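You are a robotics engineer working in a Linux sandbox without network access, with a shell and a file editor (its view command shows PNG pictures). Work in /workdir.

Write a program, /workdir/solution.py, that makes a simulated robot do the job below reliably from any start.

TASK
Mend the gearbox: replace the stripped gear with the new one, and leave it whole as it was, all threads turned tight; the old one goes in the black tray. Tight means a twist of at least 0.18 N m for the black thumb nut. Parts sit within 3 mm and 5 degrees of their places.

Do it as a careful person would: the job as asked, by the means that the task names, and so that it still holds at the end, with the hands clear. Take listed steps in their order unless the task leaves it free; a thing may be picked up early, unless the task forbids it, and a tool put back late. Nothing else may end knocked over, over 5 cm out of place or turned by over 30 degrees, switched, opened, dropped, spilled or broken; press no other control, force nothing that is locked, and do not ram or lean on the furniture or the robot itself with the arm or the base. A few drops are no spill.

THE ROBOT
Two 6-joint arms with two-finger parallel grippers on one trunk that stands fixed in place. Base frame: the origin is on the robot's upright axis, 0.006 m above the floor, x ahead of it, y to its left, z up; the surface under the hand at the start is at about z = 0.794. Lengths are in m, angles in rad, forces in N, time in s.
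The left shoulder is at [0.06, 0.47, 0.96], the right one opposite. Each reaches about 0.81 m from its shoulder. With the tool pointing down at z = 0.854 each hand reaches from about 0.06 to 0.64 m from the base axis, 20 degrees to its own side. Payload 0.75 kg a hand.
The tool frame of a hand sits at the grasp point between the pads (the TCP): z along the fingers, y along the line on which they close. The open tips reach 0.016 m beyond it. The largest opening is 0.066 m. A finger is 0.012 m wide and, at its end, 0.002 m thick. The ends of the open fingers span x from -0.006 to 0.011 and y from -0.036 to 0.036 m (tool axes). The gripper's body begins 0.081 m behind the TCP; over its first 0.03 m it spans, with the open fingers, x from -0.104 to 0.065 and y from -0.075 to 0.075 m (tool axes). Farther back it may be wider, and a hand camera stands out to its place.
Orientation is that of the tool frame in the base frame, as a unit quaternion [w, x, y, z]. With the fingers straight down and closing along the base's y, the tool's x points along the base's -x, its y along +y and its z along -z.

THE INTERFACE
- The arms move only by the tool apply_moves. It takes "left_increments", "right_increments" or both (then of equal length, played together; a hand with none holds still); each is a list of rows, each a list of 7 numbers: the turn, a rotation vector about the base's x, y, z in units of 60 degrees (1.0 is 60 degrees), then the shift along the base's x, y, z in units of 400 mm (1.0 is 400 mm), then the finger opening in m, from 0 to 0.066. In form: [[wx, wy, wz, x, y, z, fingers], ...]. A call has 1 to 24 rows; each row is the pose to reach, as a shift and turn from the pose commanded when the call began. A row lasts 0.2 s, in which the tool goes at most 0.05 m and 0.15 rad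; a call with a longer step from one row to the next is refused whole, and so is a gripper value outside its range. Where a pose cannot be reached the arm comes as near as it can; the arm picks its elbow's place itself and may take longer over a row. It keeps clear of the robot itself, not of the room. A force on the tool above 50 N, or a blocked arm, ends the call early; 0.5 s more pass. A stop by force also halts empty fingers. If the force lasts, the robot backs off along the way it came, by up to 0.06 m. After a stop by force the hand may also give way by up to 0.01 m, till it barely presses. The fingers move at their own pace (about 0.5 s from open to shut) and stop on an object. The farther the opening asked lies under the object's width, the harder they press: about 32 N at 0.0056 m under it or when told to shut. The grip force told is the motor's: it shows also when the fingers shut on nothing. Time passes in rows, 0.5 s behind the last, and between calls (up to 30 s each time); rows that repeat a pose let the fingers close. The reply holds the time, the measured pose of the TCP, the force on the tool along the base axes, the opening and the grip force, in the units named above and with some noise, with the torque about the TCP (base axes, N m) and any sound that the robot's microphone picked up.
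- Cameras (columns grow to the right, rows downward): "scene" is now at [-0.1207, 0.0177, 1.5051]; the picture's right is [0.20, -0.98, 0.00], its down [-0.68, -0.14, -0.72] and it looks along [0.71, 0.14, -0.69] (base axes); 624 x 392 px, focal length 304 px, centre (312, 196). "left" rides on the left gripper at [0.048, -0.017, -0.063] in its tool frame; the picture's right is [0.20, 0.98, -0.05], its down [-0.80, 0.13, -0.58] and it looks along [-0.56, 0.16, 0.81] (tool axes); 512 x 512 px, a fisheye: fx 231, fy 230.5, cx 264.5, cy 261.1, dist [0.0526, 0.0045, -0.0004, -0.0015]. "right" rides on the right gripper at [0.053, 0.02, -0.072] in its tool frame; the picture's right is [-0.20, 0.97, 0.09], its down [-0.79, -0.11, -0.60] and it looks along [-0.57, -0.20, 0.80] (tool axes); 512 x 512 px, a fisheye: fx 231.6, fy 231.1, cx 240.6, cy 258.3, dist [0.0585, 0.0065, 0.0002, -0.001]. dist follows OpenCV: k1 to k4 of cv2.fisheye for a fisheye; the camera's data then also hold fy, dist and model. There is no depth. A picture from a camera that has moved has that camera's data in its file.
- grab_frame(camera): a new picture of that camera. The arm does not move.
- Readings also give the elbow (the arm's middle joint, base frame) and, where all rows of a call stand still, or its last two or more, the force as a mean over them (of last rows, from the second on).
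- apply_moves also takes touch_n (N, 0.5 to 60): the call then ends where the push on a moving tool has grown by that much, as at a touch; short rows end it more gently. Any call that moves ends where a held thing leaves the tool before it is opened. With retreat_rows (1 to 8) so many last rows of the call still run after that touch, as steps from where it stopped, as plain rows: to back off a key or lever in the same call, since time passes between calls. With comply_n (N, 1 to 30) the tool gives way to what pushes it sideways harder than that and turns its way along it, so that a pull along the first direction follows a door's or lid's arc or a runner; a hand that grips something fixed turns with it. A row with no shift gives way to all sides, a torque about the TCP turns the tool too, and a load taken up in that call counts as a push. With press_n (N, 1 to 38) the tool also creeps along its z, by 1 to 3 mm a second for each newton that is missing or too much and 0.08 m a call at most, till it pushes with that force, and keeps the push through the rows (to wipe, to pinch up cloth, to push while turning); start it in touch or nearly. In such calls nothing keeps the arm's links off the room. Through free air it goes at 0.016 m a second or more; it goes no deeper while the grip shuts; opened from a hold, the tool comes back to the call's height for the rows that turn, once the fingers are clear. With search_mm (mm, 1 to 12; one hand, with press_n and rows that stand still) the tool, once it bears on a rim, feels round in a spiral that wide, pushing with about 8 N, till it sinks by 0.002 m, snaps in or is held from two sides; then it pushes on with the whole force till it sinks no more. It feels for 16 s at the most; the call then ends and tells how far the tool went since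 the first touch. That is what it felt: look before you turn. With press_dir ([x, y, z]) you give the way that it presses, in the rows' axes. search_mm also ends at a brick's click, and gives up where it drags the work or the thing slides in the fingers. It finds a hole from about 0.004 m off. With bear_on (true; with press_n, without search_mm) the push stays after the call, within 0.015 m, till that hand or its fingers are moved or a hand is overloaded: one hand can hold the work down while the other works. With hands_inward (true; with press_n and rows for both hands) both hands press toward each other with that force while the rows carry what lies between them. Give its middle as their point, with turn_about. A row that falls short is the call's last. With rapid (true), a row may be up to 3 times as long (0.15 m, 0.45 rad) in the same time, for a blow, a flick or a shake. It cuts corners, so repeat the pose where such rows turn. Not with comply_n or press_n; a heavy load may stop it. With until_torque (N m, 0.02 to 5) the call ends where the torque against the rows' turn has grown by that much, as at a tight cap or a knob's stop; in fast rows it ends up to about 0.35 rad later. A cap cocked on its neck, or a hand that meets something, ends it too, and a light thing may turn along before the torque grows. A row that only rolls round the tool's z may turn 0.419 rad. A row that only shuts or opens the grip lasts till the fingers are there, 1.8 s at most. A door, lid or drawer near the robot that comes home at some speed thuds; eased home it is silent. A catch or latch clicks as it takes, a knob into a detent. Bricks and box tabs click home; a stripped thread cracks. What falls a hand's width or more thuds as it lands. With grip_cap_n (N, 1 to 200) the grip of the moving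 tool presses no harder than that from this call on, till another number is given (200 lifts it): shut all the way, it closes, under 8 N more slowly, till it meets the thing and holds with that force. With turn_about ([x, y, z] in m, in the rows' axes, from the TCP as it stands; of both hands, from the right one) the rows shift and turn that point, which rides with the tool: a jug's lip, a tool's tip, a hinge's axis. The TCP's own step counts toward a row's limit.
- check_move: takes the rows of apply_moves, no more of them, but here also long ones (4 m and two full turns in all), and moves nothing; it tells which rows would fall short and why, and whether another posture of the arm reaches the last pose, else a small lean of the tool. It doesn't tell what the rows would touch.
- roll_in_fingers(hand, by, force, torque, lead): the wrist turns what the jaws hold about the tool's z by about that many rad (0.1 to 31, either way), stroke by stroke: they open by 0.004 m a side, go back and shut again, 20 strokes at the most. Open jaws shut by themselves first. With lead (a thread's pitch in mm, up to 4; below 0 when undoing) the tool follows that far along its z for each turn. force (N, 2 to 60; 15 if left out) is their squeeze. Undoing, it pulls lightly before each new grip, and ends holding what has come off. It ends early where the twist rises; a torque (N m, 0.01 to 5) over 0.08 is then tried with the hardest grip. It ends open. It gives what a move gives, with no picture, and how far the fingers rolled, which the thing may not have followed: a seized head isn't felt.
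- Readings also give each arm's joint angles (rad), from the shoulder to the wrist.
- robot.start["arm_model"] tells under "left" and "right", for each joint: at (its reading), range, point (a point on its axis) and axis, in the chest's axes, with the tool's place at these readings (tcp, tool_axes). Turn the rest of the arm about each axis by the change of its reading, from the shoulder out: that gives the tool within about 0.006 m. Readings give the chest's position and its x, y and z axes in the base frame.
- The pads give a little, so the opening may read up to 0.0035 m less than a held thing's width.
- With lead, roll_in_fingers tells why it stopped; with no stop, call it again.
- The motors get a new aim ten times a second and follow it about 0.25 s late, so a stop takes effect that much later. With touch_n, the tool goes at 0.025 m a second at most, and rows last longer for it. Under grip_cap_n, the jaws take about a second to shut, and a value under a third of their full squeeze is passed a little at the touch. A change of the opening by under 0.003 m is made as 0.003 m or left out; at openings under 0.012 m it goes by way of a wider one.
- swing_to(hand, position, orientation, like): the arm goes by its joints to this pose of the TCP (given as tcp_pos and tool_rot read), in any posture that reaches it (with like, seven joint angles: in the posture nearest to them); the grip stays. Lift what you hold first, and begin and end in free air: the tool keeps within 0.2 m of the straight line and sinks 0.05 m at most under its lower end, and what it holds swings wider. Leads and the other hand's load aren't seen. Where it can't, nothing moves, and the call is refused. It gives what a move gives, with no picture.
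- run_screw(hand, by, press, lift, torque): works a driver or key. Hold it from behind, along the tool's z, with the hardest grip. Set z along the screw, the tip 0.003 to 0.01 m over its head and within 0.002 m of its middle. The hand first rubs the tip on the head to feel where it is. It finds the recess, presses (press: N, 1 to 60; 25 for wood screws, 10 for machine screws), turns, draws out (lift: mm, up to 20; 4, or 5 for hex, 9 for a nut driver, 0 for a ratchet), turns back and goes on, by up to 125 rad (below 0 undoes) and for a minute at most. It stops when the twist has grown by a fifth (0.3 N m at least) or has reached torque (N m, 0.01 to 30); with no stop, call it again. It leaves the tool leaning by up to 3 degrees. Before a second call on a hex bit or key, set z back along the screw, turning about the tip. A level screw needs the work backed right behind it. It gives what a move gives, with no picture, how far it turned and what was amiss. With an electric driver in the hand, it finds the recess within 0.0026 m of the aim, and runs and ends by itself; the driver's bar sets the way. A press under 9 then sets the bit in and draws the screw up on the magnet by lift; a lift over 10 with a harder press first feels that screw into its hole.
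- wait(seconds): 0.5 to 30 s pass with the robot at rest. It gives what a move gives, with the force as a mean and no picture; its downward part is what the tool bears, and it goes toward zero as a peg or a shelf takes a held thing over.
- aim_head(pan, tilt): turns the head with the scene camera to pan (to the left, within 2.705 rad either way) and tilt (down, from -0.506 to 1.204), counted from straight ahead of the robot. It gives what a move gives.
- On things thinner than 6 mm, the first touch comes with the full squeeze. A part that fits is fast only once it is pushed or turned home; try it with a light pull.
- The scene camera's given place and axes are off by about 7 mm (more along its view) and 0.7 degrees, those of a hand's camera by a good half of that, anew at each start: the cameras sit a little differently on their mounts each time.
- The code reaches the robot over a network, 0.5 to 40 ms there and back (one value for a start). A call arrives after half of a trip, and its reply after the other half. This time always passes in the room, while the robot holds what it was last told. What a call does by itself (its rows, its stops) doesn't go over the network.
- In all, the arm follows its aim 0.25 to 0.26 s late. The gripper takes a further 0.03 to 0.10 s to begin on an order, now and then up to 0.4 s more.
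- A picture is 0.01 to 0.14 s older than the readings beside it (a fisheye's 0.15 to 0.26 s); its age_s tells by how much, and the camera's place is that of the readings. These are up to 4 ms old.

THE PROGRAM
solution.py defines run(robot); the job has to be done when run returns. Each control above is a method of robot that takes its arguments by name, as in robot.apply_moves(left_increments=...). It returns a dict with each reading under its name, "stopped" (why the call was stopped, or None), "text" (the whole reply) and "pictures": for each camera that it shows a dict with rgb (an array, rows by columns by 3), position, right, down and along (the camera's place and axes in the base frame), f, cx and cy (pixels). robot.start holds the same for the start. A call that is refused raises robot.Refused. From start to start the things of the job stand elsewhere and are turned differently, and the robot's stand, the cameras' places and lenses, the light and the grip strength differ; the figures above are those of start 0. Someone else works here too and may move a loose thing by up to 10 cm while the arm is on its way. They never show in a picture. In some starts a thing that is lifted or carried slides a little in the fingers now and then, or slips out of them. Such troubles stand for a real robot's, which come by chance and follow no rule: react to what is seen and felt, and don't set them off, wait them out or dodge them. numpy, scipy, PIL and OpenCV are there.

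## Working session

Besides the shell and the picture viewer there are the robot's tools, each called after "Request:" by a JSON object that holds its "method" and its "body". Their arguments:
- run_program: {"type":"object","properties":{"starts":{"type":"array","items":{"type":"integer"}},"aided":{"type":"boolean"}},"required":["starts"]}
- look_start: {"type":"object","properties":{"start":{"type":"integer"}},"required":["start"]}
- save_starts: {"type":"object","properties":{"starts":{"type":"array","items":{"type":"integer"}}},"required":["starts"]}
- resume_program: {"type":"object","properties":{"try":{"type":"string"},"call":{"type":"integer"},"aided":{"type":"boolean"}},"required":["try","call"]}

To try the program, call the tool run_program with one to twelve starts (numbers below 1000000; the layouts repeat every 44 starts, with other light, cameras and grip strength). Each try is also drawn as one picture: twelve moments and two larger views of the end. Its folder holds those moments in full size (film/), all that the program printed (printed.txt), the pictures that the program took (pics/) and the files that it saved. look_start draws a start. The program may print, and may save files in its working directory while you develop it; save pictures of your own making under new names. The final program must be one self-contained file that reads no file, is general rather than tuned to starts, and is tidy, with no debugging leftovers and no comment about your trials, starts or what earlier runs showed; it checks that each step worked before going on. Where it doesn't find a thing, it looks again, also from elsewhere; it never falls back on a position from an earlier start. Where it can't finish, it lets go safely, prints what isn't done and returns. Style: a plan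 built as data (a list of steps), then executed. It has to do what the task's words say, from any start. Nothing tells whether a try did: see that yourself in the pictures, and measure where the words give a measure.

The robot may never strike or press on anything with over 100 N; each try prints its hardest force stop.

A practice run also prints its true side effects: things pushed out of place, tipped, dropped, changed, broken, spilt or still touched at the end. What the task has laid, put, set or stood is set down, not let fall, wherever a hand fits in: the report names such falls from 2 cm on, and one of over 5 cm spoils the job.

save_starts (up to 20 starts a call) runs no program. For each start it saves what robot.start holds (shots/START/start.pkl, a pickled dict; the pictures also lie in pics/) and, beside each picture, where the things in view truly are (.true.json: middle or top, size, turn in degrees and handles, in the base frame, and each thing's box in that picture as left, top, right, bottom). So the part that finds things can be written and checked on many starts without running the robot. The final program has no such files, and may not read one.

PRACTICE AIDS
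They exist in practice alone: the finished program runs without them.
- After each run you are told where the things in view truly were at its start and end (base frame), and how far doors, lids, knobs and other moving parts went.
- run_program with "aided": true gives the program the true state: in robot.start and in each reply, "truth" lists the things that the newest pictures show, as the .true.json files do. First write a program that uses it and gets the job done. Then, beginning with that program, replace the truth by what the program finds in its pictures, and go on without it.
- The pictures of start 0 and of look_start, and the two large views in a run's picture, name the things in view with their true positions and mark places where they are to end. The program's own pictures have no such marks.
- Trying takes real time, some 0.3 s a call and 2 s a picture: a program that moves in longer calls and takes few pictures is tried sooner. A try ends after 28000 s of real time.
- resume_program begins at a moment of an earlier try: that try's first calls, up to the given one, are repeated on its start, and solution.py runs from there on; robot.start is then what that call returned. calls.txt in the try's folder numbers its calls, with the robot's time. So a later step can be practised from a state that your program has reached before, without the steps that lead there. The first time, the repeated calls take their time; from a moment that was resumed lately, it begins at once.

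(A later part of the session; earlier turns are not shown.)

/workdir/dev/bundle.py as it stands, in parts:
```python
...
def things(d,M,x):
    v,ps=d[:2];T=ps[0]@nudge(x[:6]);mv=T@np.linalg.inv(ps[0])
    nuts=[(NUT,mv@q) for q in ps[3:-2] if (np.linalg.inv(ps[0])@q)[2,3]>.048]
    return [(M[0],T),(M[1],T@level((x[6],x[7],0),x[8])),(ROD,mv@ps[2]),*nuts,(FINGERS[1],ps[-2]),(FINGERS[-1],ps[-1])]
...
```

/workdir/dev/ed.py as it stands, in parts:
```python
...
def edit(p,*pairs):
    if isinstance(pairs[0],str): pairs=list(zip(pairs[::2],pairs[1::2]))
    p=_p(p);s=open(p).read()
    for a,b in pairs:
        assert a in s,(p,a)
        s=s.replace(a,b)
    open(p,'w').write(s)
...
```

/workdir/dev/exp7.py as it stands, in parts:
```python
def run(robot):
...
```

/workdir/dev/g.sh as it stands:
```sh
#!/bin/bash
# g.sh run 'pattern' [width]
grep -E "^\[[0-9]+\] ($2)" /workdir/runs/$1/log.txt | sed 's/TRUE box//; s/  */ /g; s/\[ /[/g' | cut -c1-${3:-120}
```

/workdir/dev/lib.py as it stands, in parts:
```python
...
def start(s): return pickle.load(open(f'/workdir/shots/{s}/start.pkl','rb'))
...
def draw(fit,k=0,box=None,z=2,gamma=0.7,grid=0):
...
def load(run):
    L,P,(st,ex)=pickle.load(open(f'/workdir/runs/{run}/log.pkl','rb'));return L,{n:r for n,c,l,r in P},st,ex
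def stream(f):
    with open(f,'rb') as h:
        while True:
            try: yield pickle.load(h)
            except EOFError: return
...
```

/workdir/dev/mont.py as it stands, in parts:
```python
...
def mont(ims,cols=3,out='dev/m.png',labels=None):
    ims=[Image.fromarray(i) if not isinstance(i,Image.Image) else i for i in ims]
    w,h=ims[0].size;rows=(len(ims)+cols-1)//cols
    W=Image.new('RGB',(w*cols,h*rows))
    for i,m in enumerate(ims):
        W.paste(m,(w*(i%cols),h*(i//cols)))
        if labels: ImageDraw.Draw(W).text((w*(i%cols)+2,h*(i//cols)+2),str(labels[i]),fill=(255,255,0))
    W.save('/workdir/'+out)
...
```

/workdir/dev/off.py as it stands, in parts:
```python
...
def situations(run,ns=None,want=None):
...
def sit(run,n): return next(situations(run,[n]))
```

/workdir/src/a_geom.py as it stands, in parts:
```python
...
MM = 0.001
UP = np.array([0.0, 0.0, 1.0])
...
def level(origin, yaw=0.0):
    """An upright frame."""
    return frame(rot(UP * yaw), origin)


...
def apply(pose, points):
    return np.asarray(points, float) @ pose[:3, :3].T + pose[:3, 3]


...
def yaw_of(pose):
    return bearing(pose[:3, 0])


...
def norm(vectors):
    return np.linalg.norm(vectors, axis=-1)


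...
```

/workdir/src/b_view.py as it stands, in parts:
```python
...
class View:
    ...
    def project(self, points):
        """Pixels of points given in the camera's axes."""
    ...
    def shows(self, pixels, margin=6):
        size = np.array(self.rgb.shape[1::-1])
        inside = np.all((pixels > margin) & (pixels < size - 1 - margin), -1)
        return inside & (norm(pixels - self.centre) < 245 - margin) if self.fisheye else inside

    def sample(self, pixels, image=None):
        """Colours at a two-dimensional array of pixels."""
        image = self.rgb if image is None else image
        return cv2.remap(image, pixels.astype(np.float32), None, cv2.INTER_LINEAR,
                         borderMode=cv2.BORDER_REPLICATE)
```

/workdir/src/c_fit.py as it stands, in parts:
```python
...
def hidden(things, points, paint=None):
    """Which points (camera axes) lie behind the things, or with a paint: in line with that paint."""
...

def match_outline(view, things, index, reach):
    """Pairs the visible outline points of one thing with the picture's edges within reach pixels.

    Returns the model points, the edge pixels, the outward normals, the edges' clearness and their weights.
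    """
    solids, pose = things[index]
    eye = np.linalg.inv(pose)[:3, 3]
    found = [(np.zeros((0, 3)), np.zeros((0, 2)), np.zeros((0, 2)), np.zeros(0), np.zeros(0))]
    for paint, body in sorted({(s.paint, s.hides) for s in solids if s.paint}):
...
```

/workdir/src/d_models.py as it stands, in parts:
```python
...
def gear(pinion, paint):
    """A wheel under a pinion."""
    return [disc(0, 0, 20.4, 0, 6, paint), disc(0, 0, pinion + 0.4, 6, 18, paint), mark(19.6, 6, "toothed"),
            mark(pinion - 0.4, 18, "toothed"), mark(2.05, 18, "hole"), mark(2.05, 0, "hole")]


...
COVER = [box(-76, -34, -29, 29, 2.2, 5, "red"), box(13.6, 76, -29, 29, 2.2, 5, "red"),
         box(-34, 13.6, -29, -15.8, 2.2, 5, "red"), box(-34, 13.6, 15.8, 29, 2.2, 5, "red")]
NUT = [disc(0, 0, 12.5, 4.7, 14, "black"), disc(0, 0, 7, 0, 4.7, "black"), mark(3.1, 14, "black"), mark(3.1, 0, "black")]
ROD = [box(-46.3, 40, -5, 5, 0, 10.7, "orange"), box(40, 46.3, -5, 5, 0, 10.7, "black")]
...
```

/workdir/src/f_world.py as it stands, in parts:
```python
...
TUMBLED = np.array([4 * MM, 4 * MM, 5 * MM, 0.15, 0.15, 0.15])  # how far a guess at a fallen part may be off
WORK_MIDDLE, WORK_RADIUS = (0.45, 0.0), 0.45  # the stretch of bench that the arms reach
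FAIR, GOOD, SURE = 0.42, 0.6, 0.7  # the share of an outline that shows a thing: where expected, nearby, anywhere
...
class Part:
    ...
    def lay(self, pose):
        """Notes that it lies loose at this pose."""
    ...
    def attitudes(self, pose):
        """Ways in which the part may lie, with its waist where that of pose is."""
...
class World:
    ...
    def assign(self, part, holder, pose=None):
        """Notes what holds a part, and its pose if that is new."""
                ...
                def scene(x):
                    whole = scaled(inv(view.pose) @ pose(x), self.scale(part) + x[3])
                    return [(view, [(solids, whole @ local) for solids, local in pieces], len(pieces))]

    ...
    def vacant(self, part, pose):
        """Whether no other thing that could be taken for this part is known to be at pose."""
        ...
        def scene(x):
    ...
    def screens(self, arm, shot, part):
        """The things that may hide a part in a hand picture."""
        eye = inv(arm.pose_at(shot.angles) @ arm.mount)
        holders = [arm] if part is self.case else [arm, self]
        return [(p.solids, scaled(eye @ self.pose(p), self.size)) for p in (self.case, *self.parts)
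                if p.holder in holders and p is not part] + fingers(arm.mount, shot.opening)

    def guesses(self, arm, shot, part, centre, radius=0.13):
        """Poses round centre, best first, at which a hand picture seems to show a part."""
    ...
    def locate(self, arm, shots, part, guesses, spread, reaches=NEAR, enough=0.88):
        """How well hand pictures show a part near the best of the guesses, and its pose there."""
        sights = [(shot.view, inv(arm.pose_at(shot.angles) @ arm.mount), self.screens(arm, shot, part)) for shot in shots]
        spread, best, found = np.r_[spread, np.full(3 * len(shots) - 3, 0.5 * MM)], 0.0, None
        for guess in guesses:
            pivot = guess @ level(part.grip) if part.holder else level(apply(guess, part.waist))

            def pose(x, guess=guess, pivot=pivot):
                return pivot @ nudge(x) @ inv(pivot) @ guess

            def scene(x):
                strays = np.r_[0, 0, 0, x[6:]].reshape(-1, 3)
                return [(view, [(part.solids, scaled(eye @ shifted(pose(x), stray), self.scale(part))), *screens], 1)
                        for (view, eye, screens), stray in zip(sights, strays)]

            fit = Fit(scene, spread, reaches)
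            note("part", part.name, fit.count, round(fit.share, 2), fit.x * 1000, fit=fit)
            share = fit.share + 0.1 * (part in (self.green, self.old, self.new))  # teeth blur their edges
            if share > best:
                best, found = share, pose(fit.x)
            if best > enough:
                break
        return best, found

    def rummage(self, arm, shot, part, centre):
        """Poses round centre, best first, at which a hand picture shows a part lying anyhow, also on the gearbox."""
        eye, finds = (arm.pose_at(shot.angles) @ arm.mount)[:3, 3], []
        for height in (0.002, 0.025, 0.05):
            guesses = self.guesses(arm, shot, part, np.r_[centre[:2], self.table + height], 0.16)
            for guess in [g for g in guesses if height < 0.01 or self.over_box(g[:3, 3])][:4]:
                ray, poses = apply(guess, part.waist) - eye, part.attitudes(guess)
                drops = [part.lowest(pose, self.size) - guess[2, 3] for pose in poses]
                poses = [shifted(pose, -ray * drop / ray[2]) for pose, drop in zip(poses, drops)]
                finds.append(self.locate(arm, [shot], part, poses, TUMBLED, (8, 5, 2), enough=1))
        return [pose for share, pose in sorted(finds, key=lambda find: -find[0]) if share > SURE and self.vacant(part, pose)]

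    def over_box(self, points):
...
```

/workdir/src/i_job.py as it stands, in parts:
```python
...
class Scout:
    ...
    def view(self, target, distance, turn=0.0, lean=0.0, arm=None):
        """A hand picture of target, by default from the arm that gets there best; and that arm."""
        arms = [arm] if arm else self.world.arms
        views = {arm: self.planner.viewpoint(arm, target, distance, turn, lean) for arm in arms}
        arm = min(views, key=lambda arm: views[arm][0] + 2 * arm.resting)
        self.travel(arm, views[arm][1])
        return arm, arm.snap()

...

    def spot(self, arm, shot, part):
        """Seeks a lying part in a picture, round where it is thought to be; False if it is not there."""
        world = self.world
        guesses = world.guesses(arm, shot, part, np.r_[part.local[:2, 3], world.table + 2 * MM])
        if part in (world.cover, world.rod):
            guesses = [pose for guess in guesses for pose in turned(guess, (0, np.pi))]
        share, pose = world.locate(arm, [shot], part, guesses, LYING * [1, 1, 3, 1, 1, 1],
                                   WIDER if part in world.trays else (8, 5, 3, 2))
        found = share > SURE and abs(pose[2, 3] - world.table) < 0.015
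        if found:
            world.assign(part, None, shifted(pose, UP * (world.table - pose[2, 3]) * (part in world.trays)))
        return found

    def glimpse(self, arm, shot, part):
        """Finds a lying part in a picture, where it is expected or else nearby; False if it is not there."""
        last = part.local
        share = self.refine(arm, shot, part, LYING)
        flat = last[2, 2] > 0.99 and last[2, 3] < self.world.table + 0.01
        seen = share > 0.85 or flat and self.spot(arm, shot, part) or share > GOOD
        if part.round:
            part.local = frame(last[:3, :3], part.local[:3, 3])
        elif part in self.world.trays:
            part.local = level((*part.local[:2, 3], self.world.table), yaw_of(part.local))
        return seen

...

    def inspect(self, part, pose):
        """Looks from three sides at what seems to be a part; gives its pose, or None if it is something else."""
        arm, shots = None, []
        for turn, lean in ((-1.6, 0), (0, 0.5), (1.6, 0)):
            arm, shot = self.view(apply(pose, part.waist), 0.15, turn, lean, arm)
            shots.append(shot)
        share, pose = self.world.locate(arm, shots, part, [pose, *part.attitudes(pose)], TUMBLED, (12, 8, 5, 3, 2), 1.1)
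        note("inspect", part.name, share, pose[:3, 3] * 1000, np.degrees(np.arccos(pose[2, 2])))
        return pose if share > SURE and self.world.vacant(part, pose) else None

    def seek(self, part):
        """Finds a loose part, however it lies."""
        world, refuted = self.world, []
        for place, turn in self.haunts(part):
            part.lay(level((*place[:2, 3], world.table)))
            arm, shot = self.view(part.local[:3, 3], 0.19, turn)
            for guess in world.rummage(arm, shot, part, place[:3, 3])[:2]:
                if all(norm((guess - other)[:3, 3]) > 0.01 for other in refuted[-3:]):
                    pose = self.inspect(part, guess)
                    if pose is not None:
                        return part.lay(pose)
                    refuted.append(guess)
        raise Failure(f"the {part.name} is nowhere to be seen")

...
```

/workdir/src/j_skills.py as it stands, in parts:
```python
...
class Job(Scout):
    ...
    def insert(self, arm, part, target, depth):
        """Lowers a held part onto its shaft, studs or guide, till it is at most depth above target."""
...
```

View /workdir/dev/m.png

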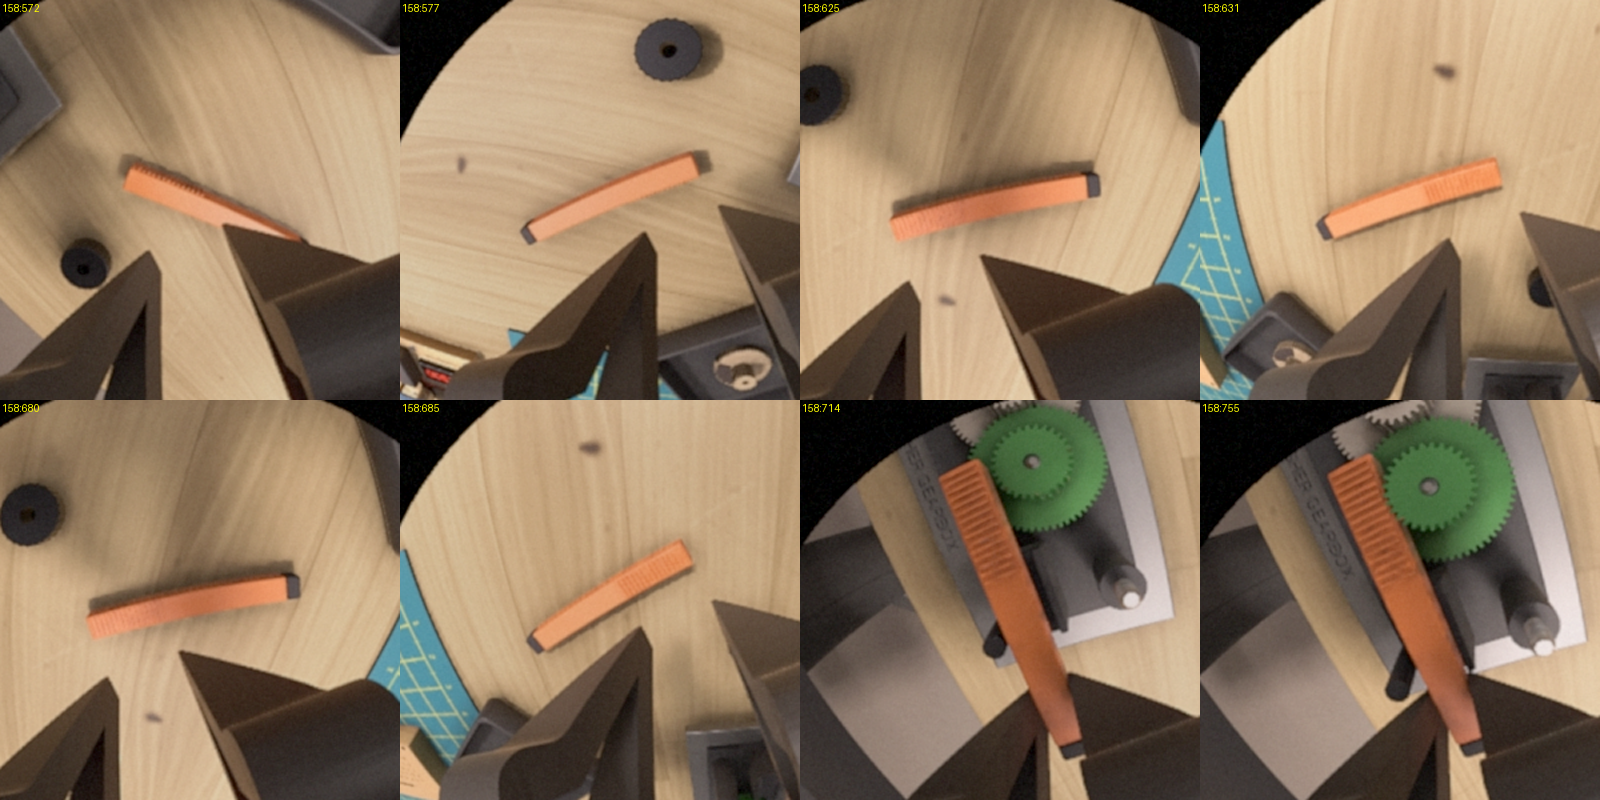

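```bash
cd /workdir/dev; cat lib.py off.py; cat e_rum.py; ls ../runs | tr '\n' ' '; python3 - <<'E'
import pickle
d=pickle.load(open('/workdir/shots/0/start.pkl','rb'))
print(d['arm_model']['left']['range'],d['arm_model']['right']['range'])
print(d['arm_model']['left']['axis'],d['arm_model']['left']['at'])
print(d['arm_model']['right']['axis'],d['arm_model']['right']['at'])
print(d['arm_model']['right']['point'])
E
```

```text
import sys,glob,pickle,json
sys.path.insert(0,'/workdir/dev')
for _f in sorted(glob.glob('/workdir/src/[a-y]_*.py')): exec(compile(open(_f).read(),_f,'exec'))
from mont import mont,zoom
np.set_printoptions(precision=2,suppress=True,linewidth=200)
def toolpose(r,h):
    q=r[h+'_tool_rot'];return frame(Rotation.from_quat([*q[1:],q[0]]).as_matrix(),r[h+'_tcp_pos'])
def start(s): return pickle.load(open(f'/workdir/shots/{s}/start.pkl','rb'))
def truth(s):
    T={}
    for c in ['scene','left','right']:
        for t in json.load(open(f'/workdir/shots/{s}/pics/000_{c}.true.json'))['things']:
            if 'centre' in t: T[t['name']]=t
    return T
def draw(fit,k=0,box=None,z=2,gamma=0.7,grid=0):
    view,things,_=fit.scene(fit.x)[k];pts=[];allp=[]
    for (s,pose),(P,E,N,W,_) in zip(things,fit.matches[k]):
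        p=view.project(apply(pose,P));m=abs(((p-E)*N).sum(1));ok=(m<1.2)&(W>.2)
        pts+=[(p[ok],(0,255,0)),(p[~ok],(255,0,255))];allp.append(p)
    if box is None: box=(0,0,512,512)
    if isinstance(box,int):
        a=np.vstack(allp);c=np.clip(((a.min(0)+a.max(0))/2 if len(a) else np.array([256,256])).astype(int),box//2,np.array(view.rgb.shape[1::-1])-box//2);box=(c[0]-box//2,c[1]-box//2,c[0]+box//2,c[1]+box//2)
    return zoom(view.rgb,box,z,gamma,grid,pts)
FITS=[]
QUIET=[1]
def note(*a,fit=None,truth=None):
    if not QUIET[0]: print(*a)
    if fit: FITS.append(fit)
class Fake:
    def __init__(s,st):s.start=st
def load(run):
    L,P,(st,ex)=pickle.load(open(f'/workdir/runs/{run}/log.pkl','rb'));return L,{n:r for n,c,l,r in P},st,ex
def stream(f):
    with open(f,'rb') as h:
        while True:
            try: yield pickle.load(h)
            except EOFError: return
_NS={}
def picture(run,n):
    from PIL import Image
    if run not in _NS:_NS[run]=[m for m,k,a,r in stream(f'/workdir/runs/{run}/calls.pkl') if k=='grab_frame']
    ns=_NS[run]
    f=sorted(glob.glob(f'/workdir/runs/{run}/pics/*.png'),key=lambda f:int(f.split('/')[-1].split('_')[0]))[ns.index(n)-len(ns)];d=json.load(open(f[:-3]+'json'));d['rgb']=np.array(Image.open(f).convert('RGB'));return d
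"""situations(run) yields (n, job, arm, shot, truth, stack) for every picture, with the job as it was before that picture was used"""
from lib import *
import lib
def situations(run,ns=None,want=None):
    d=f'/workdir/runs/{run}';ck=pickle.load(open(sorted(glob.glob(d+'/ck*.pkl'))[0],'rb'))
    job=Job(Fake(ck['start']));w=job.world
    b=Bench.__new__(Bench);b.__dict__.update(ck['bench']);b.from_bulk=b.depth(b.from_clutter>-b.BULKY)-b.BULKY;job.planner=Planner(w,b);job.__dict__.update(ck['job'])
    T={n:{t['name']:t for t in r.get('truth') or [] if 'centre' in t} for n,k,a,r in stream(d+'/calls.pkl') if k=='grab_frame'}
    for s in stream(d+'/states.pkl'):
        if ns is not None and s['n'] not in ns: continue
        w.state[:]=s['state'];w.covariance=s['cov']
        for a,v in zip(w.arms,s['arms']):a.__dict__.update(v)
        for p,(h,l,_) in zip(w.parts+w.trays,s['parts']):p.holder=None if h is None else w if h=='w' else w.arms[h];p.local=l
        for p,b in zip(w.parts,s['booked']):p.booked=b
        arm=([a for a in w.arms if a.side==s['camera']]+[None])[0]
        if want and not want(job,arm,s['stack']):continue
        view=View(picture(run,s['n']))
        yield s['n'],job,arm,Shot(view,arm.angles,arm.opening) if arm else view,T[s['n']],s['stack']
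def sit(run,n): return next(situations(run,[n]))
from off import *
import time
from multiprocessing import Pool
CASES=[('024_start140',n,i) for ns,i in [((402,405),0),((445,448,452,456),1),((486,523),3),((562,565,568,571),3),((610,649,687,690,694,698),6),((771,814,817,821,825),4),((817,821),3)] for n in ns]+[('022_start6',360,1),('023_start136',590,2),('023_start136',596,2)]
def near(run,n):return min((m for m,k,a,r in stream(f'/workdir/runs/{run}/calls.pkl') if k=='grab_frame'),key=lambda m:abs(m-n))
def true(run,n,p,pos):
    key={'cover':'cover','rod':'pusher rod','green gear':'green','new gear':'new','stripped gear':'stripped'}.get(p.name,'nut')
    c=[t for m,k,a,r in stream(f'/workdir/runs/{run}/calls.pkl') if m==n for t in r.get('truth') or [] if key in t['name'] and 'centre' in t]
    return min(c,key=lambda t:norm(t['centre']-pos)) if c else None
def report(run,n,p,share,pose):
    if pose is None:return f'{n} {p.name[:5]} none'
    c=apply(pose,UP*p.height/2);t=true(run,n,p,c)
    return f"{n} {p.name[:5]} s{share:.2f} tilt {np.degrees(np.arccos(pose[2,2])):.0f}"+(f"/{t['tilt']} e{((c-t['centre'])*1e3).round()}" if t else f' {c.round(3)}')
def one(c):
    run,n,i=c;n,job,arm,shot,T,st=sit(run,near(run,n));w=job.world;p=w.parts[i];w.assign(p,None);t0=time.process_time()
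    lib.note=lambda *a,**k:0
    share,pose=w.rummage(arm,shot,p,apply(arm.pose,(0,0,.1)));o=report(run,n,p,share,pose)+f' {time.process_time()-t0:.0f}s';im=[np.zeros((200,200,3),'u1')]
    lib.note=lambda *a,fit=None,**k:im.append(draw(fit,0,100 if p.round else 200,2 if p.round else 1))
    if pose is not None:w.locate(arm,[shot],p,[pose],TUMBLED,(2,))
    return o,im[-1]
if __name__=='__main__':
    R=Pool(2).map(one,CASES,1);print(' | '.join(r[0] for r in R));mont([r[1] for r in R],7,labels=[r[0][:30] for r in R])
004_start1 005_start1 006_start2 006_start35 006_start39 007_start35 008_start21 009_start21 010_start21 011_start21 012_start21 013_start21 014_start12 014_start33 014_start42 014_start8 015_start21 015_start35 016_start21 016_start35 017_start21 018_start21 019_start21 020_start12 020_start35 021_start35 022_start0 022_start22 022_start35 022_start4 022_start6 022_start7 023_start133 023_start134 023_start135 023_start136 023_start137 023_start138 023_start140 023_start154 024_start140 025_start141 025_start142 025_start143 025_start145 025_start146 025_start147 025_start148 025_start149 026_start142 027_start142 028_start142 029_start150 029_start151 029_start152 029_start155 029_start156 029_start157 029_start158 029_start159 [[-3.05433, 3.05433], [-1.81514, 1.22173], [0.0, 0.0], [0.03491, 3.10669], [-3.05433, 3.05433], [-1.8326, 2.19911], [-3.05433, 3.05433]] [[-3.05433, 3.05433], [-1.81514, 1.22173], [0.0, 0.0], [0.03491, 3.10669], [-3.05433, 3.05433], [-1.8326, 2.19911], [-3.05433, 3.05433]]
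[[0.0, 0.0, -1.0], [0.7676, 0.6409, 0.0], [0.0, 0.0, 0.0], [0.7676, 0.6409, 0.0], [-0.6405, 0.7671, -0.0365], [0.7676, 0.6409, -0.0004], [0.0065, -0.0072, 1.0]] [0.87511, 0.1295, 0.00017, 1.40482, 0.00035, 1.61705, 0.87441]
[[0.0, 0.0, 1.0], [-0.8057, 0.5923, 0.0], [0.0, 0.0, 0.0], [-0.8057, 0.5923, 0.0], [0.5894, 0.8018, 0.0981], [-0.8058, 0.5922, 0.001], [-0.0108, -0.013, -0.9999]] [0.93689, 0.45221, 0.0, 1.02032, 0.00105, 1.68581, 0.93532]
[[0.06, -0.47, -0.048], [0.06, -0.47, 0.0], [0.06, -0.47, 0.0], [0.1694, -0.3212, 0.2438], [0.2873, -0.1609, 0.2634], [0.3462, -0.0807, 0.2732], [0.3451, -0.082, 0.1685]]
```

```bash
cd /workdir/dev; cat > e_col.py <<'E'
from off import *
from multiprocessing import Pool
SOL={'cover':COVER,'rod':ROD,'green gear':gear(9.95,'green'),'new gear':gear(7.9,'ivory'),'stripped gear':gear(7.9,'ivory'),'first nut':NUT,'second nut':NUT}
def one(run):
    best={}
    for n,a,p,poses in stream(f'/workdir/runs/{run}/fits.pkl'):
        if a[0]=='part' and a[1] in SOL and len(p)>30:
            s=p[:,2].mean()
            if s>best.get((n,a[1]),(0,))[0]:best[n,a[1]]=s,poses[0]
    out=[]
    for n,job,arm,shot,T,st in situations(run,{k[0] for k in best}):
        w=job.world
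        for (m,name),(s,pose) in best.items():
            if m!=n or s<.6 or 'seek' in st:continue
            if 'nut' in name and n%3:continue
            part=[p for p in w.parts if p.name==name][0];scr=w.screens(arm,shot,part)
            ref=np.log(np.percentile(shot.view.rgb[100:400,100:400].mean(2),70)+12)
            for paint in {q.paint for q in part.solids if q.hides}:
                pts=np.vstack([q.middle+.6*(q.ends[:,0]-q.middle) for q in part.solids if q.hides and q.paint==paint])
                pts=apply(pose,pts);px=shot.view.project(pts);ok=shot.view.shows(px)&~hidden(scr+[([q for q in part.solids if q.paint!=paint],pose)],pts)
                if ok.mean()<.2:continue
                r,g,b=np.median(np.log(shot.view.sample(px[ok][None])[0]+12.),0)
                out.append((run,n,name,paint,s,r-g,b-g,(r+g+b)/3-ref,max(r,g,b)-ref))
    return out
if __name__=='__main__':
    runs=[r.split('/')[-1] for r in sorted(glob.glob('/workdir/runs/02[359]_*'))]
    R=sum(Pool(2).map(one,runs,1),[]);pickle.dump(R,open('/tmp/col.pkl','wb'))
    for key in sorted({(r[2].split()[-1],r[3]) for r in R}):
        S=[r for r in R if (r[2].split()[-1],r[3])==key];A=np.array([r[5:] for r in S])
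        print(key,len(A))
        for j,nm in enumerate(['r-g','b-g','light','max']):print('  ',nm,np.percentile(A[:,j],[0,1,5,50,95,99,100]),[f'{S[i][0][9:]}:{S[i][1]}' for i in (A[:,j].argmin(),A[:,j].argmax())])
E
export OMP_NUM_THREADS=1; time python3 e_col.py
```

```text
('cover', 'red') 344
   r-g [0.61 0.65 0.69 0.9  1.15 1.24 1.25] ['152:279', '156:1134']
   b-g [-0.52 -0.51 -0.44 -0.08  0.27  0.33  0.34] ['156:976', '138:692']
   light [-0.73 -0.7  -0.65 -0.38 -0.21 -0.16 -0.12] ['156:932', '133:793']
   max [-0.22 -0.09  0.04  0.26  0.42  0.5   0.54] ['145:640', '156:1272']
('gear', 'green') 302
   r-g [-0.87 -0.85 -0.76 -0.55 -0.28 -0.25 -0.23] ['148:434', '134:382']
   b-g [-0.7  -0.7  -0.57 -0.44 -0.22 -0.17 -0.09] ['133:457', '134:382']
   light [-1.35 -1.25 -1.08 -0.57 -0.21 -0.13 -0.09] ['158:500', '143:490']
   max [-1.07 -0.94 -0.81 -0.24  0.11  0.21  0.34] ['158:500', '147:459']
('gear', 'ivory') 343
   r-g [-0.45 -0.42 -0.09  0.06  0.18  0.21  0.23] ['159:486', '158:407']
   b-g [-0.34 -0.32 -0.27 -0.11  0.02  0.44  0.46] ['159:486', '157:541']
   light [-1.07 -0.93 -0.66 -0.08  0.3   0.42  0.61] ['159:500', '149:372']
   max [-0.9  -0.82 -0.61  0.02  0.38  0.55  0.8 ] ['159:500', '149:372']
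('nut', 'black') 427
   r-g [-0.13 -0.11 -0.08 -0.02  0.07  0.14  0.15] ['152:939', '149:138']
   b-g [-0.    0.02  0.04  0.09  0.15  0.19  0.2 ] ['150:786', '155:198']
   light [-1.9  -1.82 -1.73 -1.31 -0.67 -0.54 -0.45] ['135:1140', '142:780']
   max [-1.84 -1.77 -1.68 -1.26 -0.63 -0.47 -0.38] ['135:1140', '142:780']
('rod', 'black') 429
   r-g [-0.1  -0.09 -0.04  0.1   0.51  0.6   0.7 ] ['152:611', '149:1156']
   b-g [-0.67 -0.48 -0.29 -0.03  0.08  0.1   0.13] ['154:350', '155:333']
   light [-1.89 -1.72 -1.37 -0.84 -0.34  0.12  0.23] ['136:322', '158:537']
   max [-1.85 -1.68 -1.28 -0.74  0.08  0.39  0.6 ] ['136:322', '155:582']
('rod', 'orange') 564
   r-g [0.26 0.37 0.46 0.6  0.76 0.86 0.89] ['133:686', '149:1173']
   b-g [-1.23 -0.97 -0.83 -0.46 -0.22 -0.13 -0.08] ['154:1157', '137:583']
   light [-1.49 -1.13 -0.82 -0.28  0.03  0.13  0.24] ['152:310', '133:686']
   max [-1.12 -0.75 -0.21  0.27  0.54  0.62  0.75] ['152:310', '135:582']
real	0m23.409s
user	0m34.493s
sys	0m1.392s
```

```bash
cd /workdir/dev; sed -i 's/if .nut. in name and n%3:continue/pass/; s/scr=w.screens(arm,shot,part)$/scr=w.screens(arm,shot,part)\n            if part.holder:continue/' e_col.py; export OMP_NUM_THREADS=1; python3 e_col.py | grep -A4 -E "black|ivory"; python3 - <<'E'
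import pickle
R=pickle.load(open('/tmp/col.pkl','rb'))
print([(r[0][9:],r[1],round(r[4],2),round(float(r[8]),2)) for r in R if r[2]=='rod' and r[3]=='black' and r[8]>-.4])
E
```

```text
('gear', 'ivory') 102
   r-g [-0.45 -0.44 -0.09  0.05  0.19  0.21  0.23] ['159:486', '158:407']
   b-g [-0.34 -0.3  -0.26 -0.12 -0.01  0.44  0.45] ['159:486', '157:474']
   light [-0.63 -0.6  -0.47  0.09  0.35  0.43  0.61] ['159:433', '149:372']
   max [-0.47 -0.46 -0.24  0.17  0.42  0.59  0.8 ] ['159:433', '149:372']
('nut', 'black') 128
   r-g [-0.13 -0.13 -0.09 -0.    0.1   0.12  0.13] ['155:668', '149:153']
   b-g [0.02 0.03 0.04 0.08 0.15 0.18 0.18] ['149:606', '134:197']
   light [-1.52 -1.49 -1.4  -1.01 -0.66 -0.55 -0.53] ['145:259', '142:774']
   max [-1.49 -1.42 -1.36 -0.94 -0.58 -0.47 -0.46] ['145:259', '135:909']
('rod', 'black') 163
   r-g [-0.09 -0.07 -0.04  0.14  0.53  0.61  0.67] ['152:579', '137:351']
   b-g [-0.67 -0.51 -0.28 -0.04  0.07  0.1   0.12] ['154:350', '155:360']
   light [-1.55 -1.49 -1.35 -0.81 -0.4   0.03  0.23] ['158:1488', '158:537']
   max [-1.46 -1.4  -1.26 -0.69  0.01  0.4   0.54] ['158:1488', '158:537']
[('135', 573, np.float32(0.99), -0.21), ('136', 502, np.float32(0.97), -0.31), ('137', 351, np.float32(0.97), 0.02), ('137', 560, np.float32(0.98), 0.06), ('138', 569, np.float32(0.95), -0.36), ('140', 297, np.float32(0.88), -0.35), ('154', 350, np.float32(0.85), 0.33), ('154', 566, np.float32(0.85), 0.23), ('154', 587, np.float32(0.99), -0.26), ('141', 492, np.float32(0.97), -0.16), ('143', 547, np.float32(0.87), -0.3), ('148', 618, np.float32(0.98), -0.02), ('149', 481, np.float32(0.99), -0.3), ('151', 502, np.float32(0.99), 0.07), ('152', 503, np.float32(0.87), -0.3), ('152', 516, np.float32(0.89), -0.29), ('155', 534, np.float32(0.85), 0.33), ('155',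 538, np.float32(0.89), 0.36), ('156', 843, np.float32(0.97), -0.09), ('156', 1592, np.float32(0.86), -0.28), ('156', 1614, np.float32(0.92), -0.33), ('157', 601, np.float32(0.99), -0.1), ('158', 534, np.float32(0.93), -0.28), ('158', 537, np.float32(0.75), 0.54), ('158', 542, np.float32(0.6), 0.46), ('158', 693, np.float32(0.97), -0.33), ('158', 842, np.float32(0.9), -0.39), ('158', 896, np.float32(0.96), -0.36), ('158', 1162, np.float32(0.95), -0.35), ('158', 1366, np.float32(0.9), -0.38), ('158', 1735, np.float32(0.91), -0.4), ('158', 1845, np.float32(0.94), -0.34), ('158', 1903, np.float32(0.96), -0.36)]
```

```bash
cd /workdir/dev; cat > e_tip.py <<'E'
from off import *
from multiprocessing import Pool
def one(run):
    best={}
    for n,a,p,poses in stream(f'/workdir/runs/{run}/fits.pkl'):
        if a[:2]==['part','rod'] and len(p)>30:
            s=p[:,2].mean()
            if s>best.get(n,(0.7,))[0]:best[n]=s,poses[0]
    out=[]
    for n,job,arm,shot,T,st in situations(run,set(best)):
        w=job.world;s,pose=best[n]
        if w.rod.holder or 'inspect' in st:continue
        scr=w.screens(arm,shot,w.rod);o=[]
        for P in (pose,pose@level((-.0063,0,0),np.pi)):
            v=[]
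            for q in ROD:
                pts=apply(P,q.middle+.6*(q.ends[:,0]-q.middle));px=shot.view.project(pts);ok=shot.view.shows(px)&~hidden(scr,pts)
                v.append(np.percentile(np.log(shot.view.sample(px[ok][None])[0]+12.),10,0) if ok.mean()>.7 else np.full(3,np.nan))
            o.append(v[1][0]-np.log(np.percentile(shot.view.rgb[100:400,100:400,0],70)+12))
        out.append((run[9:],n,*np.round(o,2).tolist()))
    return out
if __name__=='__main__':
    runs=[r.split('/')[-1] for r in sorted(glob.glob('/workdir/runs/02[359]_*'))]
    R=sum(Pool(2).map(one,runs,1),[]);A=np.array([r[2:] for r in R])
    print(len(A),np.isnan(A).mean(0));print(np.nanpercentile(A,[0,2,10,25,50,75,90,98,100],0).T)
    print([(a,b,round(c,2),round(d,2)) for a,b,c,d in R if c>-.5])
E
python3 e_tip.py
```

```text
175 [0.02 0.05]
[[-1.69 -1.56 -1.41 -1.2  -0.98 -0.84 -0.72 -0.21  0.29]
 [-1.65 -1.16 -0.52 -0.15  0.    0.06  0.13  0.23  0.31]]
[('154', 350, 0.06, -1.1), ('152', 516, -0.44, -1.18), ('155', 534, 0.0, -1.65), ('155', 538, -0.06, -1.22), ('156', 1592, -0.46, -1.15), ('158', 537, 0.29, -1.01)]
```

```bash
cd /workdir/dev; cat ed.py; python3 - <<'E'
from ed import *
edit('c_fit','''def match_outline(view''','''def wrong_colour(view, things):
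    """Whether a picture has, where the first of the things is, colours that its paints cannot give."""
    (solids, pose), usual = things[0], np.log(np.percentile(view.rgb[100:400:8, 100:400:8, 0], 70) + 12.0)
    for paint in {solid.paint for solid in solids if solid.hides}:
        inner = [0.4 * s.middle + 0.6 * s.ends[:, 0] for s in solids if s.hides and s.paint == paint]
        points = apply(pose, np.vstack(inner))
        pixels = view.project(points)
        r, g, b = np.log(view.sample(pixels[None])[0] + 12.0).T
        right = {"red": r - g > 0.45, "orange": r - g > 0.2, "green": g - r > 0.14, "black": r < usual - 0.35,
                 "ivory": (abs(r - g - 0.1) < 0.26) & (b - g < 0.2)}.get(paint, True)
        if np.mean(right | ~view.shows(pixels) | hidden(things[1:], points)) < (0.1 if paint == "black" else 0.6):
            return True
    return False


def match_outline(view''')
edit('f_world','''            if share > best:
                best, found = share, pose(fit.x)
            if best > enough:
                break
        return best, found
''','''            if part.holder is None:
                share -= 0.3 * np.mean([wrong_colour(view, things) for view, things, _ in scene(fit.x)])
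            finds.append((share + RICH * np.log(fit.count + 1) * tumbled, share, pose(fit.x)))
            if share > enough:
                break
        return max(finds, key=lambda find: find[0])[1:]
''','''        spread, best, found = np.r_[spread, np.full(3 * len(shots) - 3, 0.5 * MM)], 0.0, None
''','''        tumbled, finds = spread is TUMBLED, [(0.0, 0.0, None)]
        spread = np.r_[spread, np.full(3 * len(shots) - 3, 0.5 * MM)]
''','''WORK_MIDDLE, WORK''','''RICH = 0.15  # how much an attitude is favoured for showing more edges
WORK_MIDDLE, WORK''','''        """Poses round centre, best first, at which a hand picture shows a part lying anyhow, also on the gearbox."""''',
'''        """Where round centre a hand picture shows a part lying anyhow, best first; for each place, its likely poses."""''',
'''                finds.append(self.locate(arm, [shot], part, poses, TUMBLED, (8, 5, 2), enough=1))
        return [pose for share, pose in sorted(finds, key=lambda find: -find[0]) if share > SURE and self.vacant(part, pose)]
''','''                finds.append((*self.locate(arm, [shot], part, poses, TUMBLED, (8, 5, 2), 1.1), poses))
        finds = sorted([find for find in finds if find[0] > FAIR], key=lambda find: -find[0])
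        return [[guess for _, other, poses in finds if norm((other - pose)[:2, 3]) < 0.03 for guess in (other, *poses)]
                for share, pose, _ in finds if share > GOOD and self.vacant(part, pose)]
''')
edit('i_job','''    def spot(self, arm, shot, part):''','''    def spot(self, arm, shot, part, least=SURE):''','''        found = share > SURE and''','''        found = share > least and''',
'''self.spot(arm, shot, part) or share > GOOD''','''self.spot(arm, shot, part, max(SURE, share + 0.1)) or share > GOOD''',
'''    def inspect(self, part, pose):''','''    def inspect(self, part, guesses):''',
'''self.view(apply(pose, part.waist), 0.15''','''self.view(apply(guesses[0], part.waist), 0.15''',
'''[pose, *part.attitudes(pose)], TUMBLED''','''guesses, TUMBLED''',
'''            for guess in world.rummage(arm, shot, part, place[:3, 3])[:2]:
                if all(norm((guess - other)[:3, 3]) > 0.01 for other in refuted[-3:]):
                    pose = self.inspect(part, guess)
                    if pose is not None:
                        return part.lay(pose)
                    refuted.append(guess)
''','''            for guesses in world.rummage(arm, shot, part, place[:3, 3])[:3]:
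                if all(norm((guesses[0] - other)[:3, 3]) > 0.01 for other in refuted[-3:]):
                    pose = self.inspect(part, guesses)
                    if pose is not None:
                        return part.lay(pose)
                    refuted.append(guesses[0])
''')
E
grep -c . ../src/f_world.py; ./g.sh 024_start140 DROP 150; python3 - <<'E'
from lib import *
for run in ['024_start140','029_start156','029_start157','029_start158','029_start159']:
    print(run,[(s['n'],s['stack'][-3][:4]) for s in stream(f'/workdir/runs/{run}/states.pkl') if ('seek' in s['stack'] and 'inspect' not in s['stack']) or (run[2]=='4' and s['stack'][-3]=='run')])
E
```

```text
import os
def _p(p): return '/workdir/'+p if os.path.exists('/workdir/'+p) else '/workdir/src/'+p
def edit(p,*pairs):
    if isinstance(pairs[0],str): pairs=list(zip(pairs[::2],pairs[1::2]))
    p=_p(p);s=open(p).read()
    for a,b in pairs:
        assert a in s,(p,a)
        s=s.replace(a,b)
    open(p,'w').write(s)
def between(p,a,b,new):
    p=_p(p);s=open(p).read();i=s.index(a);j=s.index(b,i+1) if b else len(s)
    open(p,'w').write(s[:i]+new+s[j:])
280
[405] DROP first nut t 0 black thumb nut [0.282, -0.346, 0.81] [0.804, 0.817] 0 moved [-152.2 -252.5 8.9]
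[448] DROP second nut t 0 black thumb nut [0.439, -0.118, 0.815] [0.799, 0.832] 90 moved [7.9 -21.6 13.7]
[486] DROP rod t 0 orange pusher rod [0.398, -0.018, 0.809] [0.804, 0.814] 0 moved [-11.6 0.5 7.8]
[523] DROP rod t 1 orange pusher rod [0.411, -0.032, 0.809] [0.804, 0.814] 0 moved [1.9 0.2 7.7]
[565] DROP rod b 2 orange pusher rod [0.322, -0.1, 0.836] [0.817, 0.856] 19 moved [6. 18. 34.6]
[610] DROP new gear t 0 new gear [0.427, -0.018, 0.812] [0.804, 0.821] 0 moved [3.2 -4.1 10.6]
[649] DROP new gear t 1 new gear [0.425, -0.046, 0.812] [0.804, 0.821] 0 moved [2.8 -1.8 10.4]
[690] DROP new gear t 2 new gear [0.448, -0.028, 0.815] [0.792, 0.837] 135 moved [25.4 29.5 13.4]
[730] DROP green gear t 0 green gear [0.325, -0.405, 0.812] [0.804, 0.821] 0 moved [2.4 1.6 10.4]
[771] DROP green gear t 1 green gear [0.446, -0.399, 0.812] [0.804, 0.821] 0 moved [122.3 6.6 10.4]
[817] DROP green gear b 2 green gear [0.282, -0.127, 0.816] [0.794, 0.838] 129 moved [-41.8 -45.3 14.4]
024_start140 [(402, 'run'), (405, 'run'), (409, 'run'), (414, 'run'), (445, 'run'), (448, 'run'), (452, 'run'), (457, 'run'), (483, 'run'), (486, 'run'), (490, 'run'), (496, 'run'), (520, 'run'), (523, 'run'), (527, 'run'), (533, 'run'), (562, 'run'), (565, 'run'), (568, 'run'), (571, 'run'), (607, 'run'), (610, 'run'), (614, 'run'), (619, 'run'), (646, 'run'), (649, 'run'), (653, 'run'), (659, 'run'), (687, 'run'), (690, 'run'), (694, 'run'), (700, 'run'), (727, 'run'), (730, 'run'), (734, 'run'), (739, 'run'), (768, 'run'), (771, 'run'), (775, 'run'), (780, 'run'), (814, 'run'), (817, 'run'), (821, 'run'), (826, 'run')]
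029_start156 [(366, 'seek'), (388, 'seek'), (417, 'seek'), (489, 'seek'), (530, 'seek'), (741, 'seek'), (1046, 'seek'), (1185, 'seek'), (1241, 'seek'), (1290, 'seek'), (1439, 'seek'), (1501, 'seek'), (1548, 'seek'), (1570, 'seek'), (1618, 'seek'), (1672, 'seek')]
029_start157 [(407, 'seek'), (425, 'seek'), (429, 'seek'), (432, 'seek'), (436, 'seek'), (479, 'seek')]
029_start158 [(552, 'seek'), (606, 'seek'), (660, 'seek'), (813, 'seek'), (866, 'seek'), (925, 'seek'), (1073, 'seek'), (1132, 'seek'), (1188, 'seek'), (1337, 'seek'), (1392, 'seek'), (1450, 'seek'), (1594, 'seek'), (1651, 'seek'), (1704, 'seek'), (1760, 'seek'), (1814, 'seek'), (1872, 'seek'), (1929, 'seek'), (1986, 'seek')]
029_start159 [(442, 'seek'), (468, 'seek'), (549, 'seek'), (572, 'seek')]Traceback (most recent call last):
  File "<stdin>", line 2, in <module>
  File "/workdir/dev/ed.py", line 5, in edit
    p=_p(p);s=open(p).read()
              ~~~~^^^
FileNotFoundError: [Errno 2] No such file or directory: '/workdir/src/c_fit'
```

```bash
cd /workdir/dev; sed -i "s|else '/workdir/src/'+p$|else '/workdir/src/'+p+'.py'*('.' not in p)|" ed.py; cat > /tmp/e1.py <<'E'
import sys;sys.path.insert(0,'/workdir/dev')
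from ed import *
edit('c_fit','''def match_outline(view''','''def wrong_colour(view, things):
    """Whether a picture has, where the first of the things is, colours that its paints cannot give."""
    (solids, pose), usual = things[0], np.log(np.percentile(view.rgb[100:400:8, 100:400:8, 0], 70) + 12.0)
    for paint in {solid.paint for solid in solids if solid.hides}:
        inner = [0.4 * s.middle + 0.6 * s.ends[:, 0] for s in solids if s.hides and s.paint == paint]
        points = apply(pose, np.vstack(inner))
        pixels = view.project(points)
        r, g, b = np.log(view.sample(pixels[None])[0] + 12.0).T
        right = {"red": r - g > 0.45, "orange": r - g > 0.2, "green": g - r > 0.14, "black": r < usual - 0.35,
                 "ivory": (abs(r - g - 0.1) < 0.26) & (b - g < 0.2)}.get(paint, True)
        if np.mean(right | ~view.shows(pixels) | hidden(things[1:], points)) < (0.1 if paint == "black" else 0.6):
            return True
    return False


def match_outline(view''')
edit('f_world','''            if share > best:
                best, found = share, pose(fit.x)
            if best > enough:
                break
        return best, found
''','''            if part.holder is None:
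                share -= 0.3 * np.mean([wrong_colour(view, things) for view, things, _ in scene(fit.x)])
            finds.append((share + RICH * np.log(fit.count + 1) * tumbled, share, pose(fit.x)))
            if share > enough:
                break
        return max(finds, key=lambda find: find[0])[1:]
''','''        spread, best, found = np.r_[spread, np.full(3 * len(shots) - 3, 0.5 * MM)], 0.0, None
''','''        tumbled, finds = spread is TUMBLED, [(0.0, 0.0, None)]
        spread = np.r_[spread, np.full(3 * len(shots) - 3, 0.5 * MM)]
''','''WORK_MIDDLE, WORK_RADIUS = ''','''RICH = 0.15  # how much an attitude is favoured for showing more edges
WORK_MIDDLE, WORK_RADIUS = ''','''        """Poses round centre, best first, at which a hand picture shows a part lying anyhow, also on the gearbox."""''',
'''        """Where round centre a hand picture shows a part lying anyhow, best first; for each place, its likely poses."""''',
'''                finds.append(self.locate(arm, [shot], part, poses, TUMBLED, (8, 5, 2), enough=1))
        return [pose for share, pose in sorted(finds, key=lambda find: -find[0]) if share > SURE and self.vacant(part, pose)]
''','''                finds.append((*self.locate(arm, [shot], part, poses, TUMBLED, (8, 5, 2), 1.1), poses))
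        finds = sorted([find for find in finds if find[0] > FAIR], key=lambda find: -find[0])
        return [[guess for _, other, poses in finds if norm((other - pose)[:2, 3]) < 0.03 for guess in (other, *poses)]
                for share, pose, _ in finds if share > GOOD and self.vacant(part, pose)]
''')
edit('i_job','''    def spot(self, arm, shot, part):''','''    def spot(self, arm, shot, part, least=SURE):''','''        found = share > SURE and''','''        found = share > least and''',
'''self.spot(arm, shot, part) or share > GOOD''','''self.spot(arm, shot, part, max(SURE, share + 0.1)) or share > GOOD''',
'''    def inspect(self, part, pose):''','''    def inspect(self, part, guesses):''',
'''self.view(apply(pose, part.waist), 0.15''','''self.view(apply(guesses[0], part.waist), 0.15''',
'''[pose, *part.attitudes(pose)], TUMBLED''','''guesses, TUMBLED''',
'''            for guess in world.rummage(arm, shot, part, place[:3, 3])[:2]:
                if all(norm((guess - other)[:3, 3]) > 0.01 for other in refuted[-3:]):
                    pose = self.inspect(part, guess)
''','''            for guesses in world.rummage(arm, shot, part, place[:3, 3])[:3]:
                if all(norm((guesses[0] - other)[:3, 3]) > 0.01 for other in refuted[-3:]):
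                    pose = self.inspect(part, guesses)
''','refuted.append(guess)','refuted.append(guesses[0])')
E
python3 /tmp/e1.py; cat > e_rum.py <<'E'
from off import *
import time
from multiprocessing import Pool
R4='024_start140'
CASES=[(R4,n,i) for n,i in [(445,1),(483,3),(520,3),(562,3),(607,6),(646,6),(687,6),(727,4),(768,4),(814,4),(814,3)]]
CASES+=[('029_start156',n,i) for n,i in [(366,2),(489,2),(741,4),(1241,2),(1570,3),(1618,3)]]+[('029_start157',n,6) for n in (407,436)]+[('029_start158',n,3) for n in (552,660)]+[('029_start159',n,i) for n,i in [(442,6),(468,6),(549,4),(572,4)]]
def true(T,p,pos):
    key={'cover':'cover','rod':'pusher rod','green gear':'green','new gear':'new','stripped gear':'stripped'}.get(p.name,'nut')
    c=[t for t in T if key in t['name'] and 'centre' in t]
    return min(c,key=lambda t:norm(t['centre']-pos)) if c else None
def one(c):
    run,n,i=c;C=[(m,r) for m,k,a,r in stream(f'/workdir/runs/{run}/calls.pkl') if k=='grab_frame' and m>=n][:4];ns=[m for m,r in C];T=[t for m,r in C for t in r.get('truth') or []]
    n,job,arm,shot,_,st=sit(run,n);w=job.world;p=w.parts[i];w.assign(p,None);t0=time.process_time()
    lib.note=lambda *a,**k:0
    finds=w.rummage(arm,shot,p,apply(arm.pose,(0,0,.1)));o=f'{run[9:]}:{n} {p.name[:5]} {len(finds)} finds {time.process_time()-t0:.0f}s';im=[np.zeros((200,200,3),'u1')]
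    if finds:
        S=list(situations(run,ns[1:]));job,arm=S[-1][1:3];shots=[s[3] for s in S];w=job.world;p=w.parts[i];w.assign(p,None)
        o+=f' one-view tilt {np.degrees(np.arccos(finds[0][0][2,2])):.0f}'
        share,pose=w.locate(arm,shots,p,finds[0],TUMBLED,(12,8,5,3,2),1.1)
        if pose is not None:
            c=apply(pose,UP*p.height/2);t=true(T,p,c)
            o+=f" s{share:.2f} tilt {np.degrees(np.arccos(pose[2,2])):.0f}"+(f"/{t['tilt']} e{((c-t['centre'])*1e3).round()}"+(f" yaw {np.degrees(yaw_of(pose)):.0f}/{t['yaw']}")*(not p.round) if t else f' {(c*1000).round()}')+f' {time.process_time()-t0:.0f}s'
            lib.note=lambda *a,fit=None,**k:im.append(draw(fit,0,100 if p.round else 200,2 if p.round else 1));w.locate(arm,shots,p,[pose],TUMBLED,(2,))
    return o,im[-1]
if __name__=='__main__':
    if len(sys.argv)>1:CASES=[(sys.argv[1],*map(int,a.split(':'))) for a in sys.argv[2:]]
    R=Pool(2).map(one,CASES,1);print('\n'.join(r[0] for r in R));mont([r[1] for r in R],7,labels=[r[0][:30] for r in R])
E
export OMP_NUM_THREADS=1; python3 e_rum.py
```

```text
140:445 secon 5 finds 4s one-view tilt 172 s1.00 tilt 170/0 e[ 1. -2. -0.] 9s
140:483 rod 1 finds 5s one-view tilt 1 s0.96 tilt 1/0 e[ 3. -1. -3.] yaw -85/-83.0 7s
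140:520 rod 1 finds 5s one-view tilt 2 s0.92 tilt 9/0 e[ 1. -2. -2.] yaw -83/-82.0 7s
140:562 rod 4 finds 5s one-view tilt 45 s0.81 tilt 20/19 e[-3.  6. -4.] yaw 114/-64.0 11s
140:607 new g 3 finds 5s one-view tilt 0 s1.06 tilt 1/0 e[ 2. -1. -3.] 8s
140:646 new g 5 finds 9s one-view tilt 1 s1.02 tilt 0/0 e[ 2. -2. -2.] 12s
140:687 new g 5 finds 9s one-view tilt 137 s0.98 tilt 134/135 e[ 2. -2. -3.] 12s
140:727 green 1 finds 3s one-view tilt 2 s0.90 tilt 1/0 e[-5. -1. -2.] 7s
140:768 green 1 finds 3s one-view tilt 2 s0.88 tilt 1/0 e[-5. -3.  0.] 7s
140:814 green 5 finds 8s one-view tilt 129 s0.97 tilt 129/129 e[ 1.  1. -4.] 16s
140:814 rod 3 finds 5s one-view tilt 7 s0.83 tilt 26/89 e[-0. -0. -2.] yaw -22/-21.0 13s
156:366 cover 4 finds 3s one-view tilt 40 s0.94 tilt 41 [435. -98. 834.] 11s
156:489 cover 1 finds 2s one-view tilt 2 s0.99 tilt 0 [ 382. -212.  828.] 4s
156:741 green 1 finds 10s one-view tilt 1 s0.93 tilt 1 [530. -32. 811.] 14s
156:1241 cover 2 finds 4s one-view tilt 9 s0.95 tilt 7 [460.  10. 808.] 8s
156:1570 rod 1 finds 5s one-view tilt 12 s1.00 tilt 21 [ 340. -175.  822.] 7s
156:1618 rod 1 finds 5s one-view tilt 18 s0.99 tilt 3 [490. -51. 805.] 8s
157:407 new g 2 finds 3s one-view tilt 1 s1.01 tilt 0 [ 361. -193.  816.] 6s
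157:436 new g 1 finds 6s one-view tilt 120 s0.42 tilt 94 [381. 139. 873.] 9s
158:552 rod 1 finds 4s one-view tilt 15 s0.87 tilt 1 [ 464. -166.  803.] 7s
158:660 rod 1 finds 4s one-view tilt 17 s0.86 tilt 16 [ 468. -180.  803.] 6s
159:442 new g 9 finds 9s one-view tilt 1 s0.86 tilt 1 [439. 218. 809.] 13s
159:468 new g 3 finds 7s one-view tilt 126 s0.61 tilt 150 [397.  99. 859.] 14s
159:549 green 2 finds 10s one-view tilt 1 s0.93 tilt 1 [380. 111. 826.] 22s
159:572 green 2 finds 10s one-view tilt 0 s0.97 tilt 0 [381. 111. 827.] 25s
```

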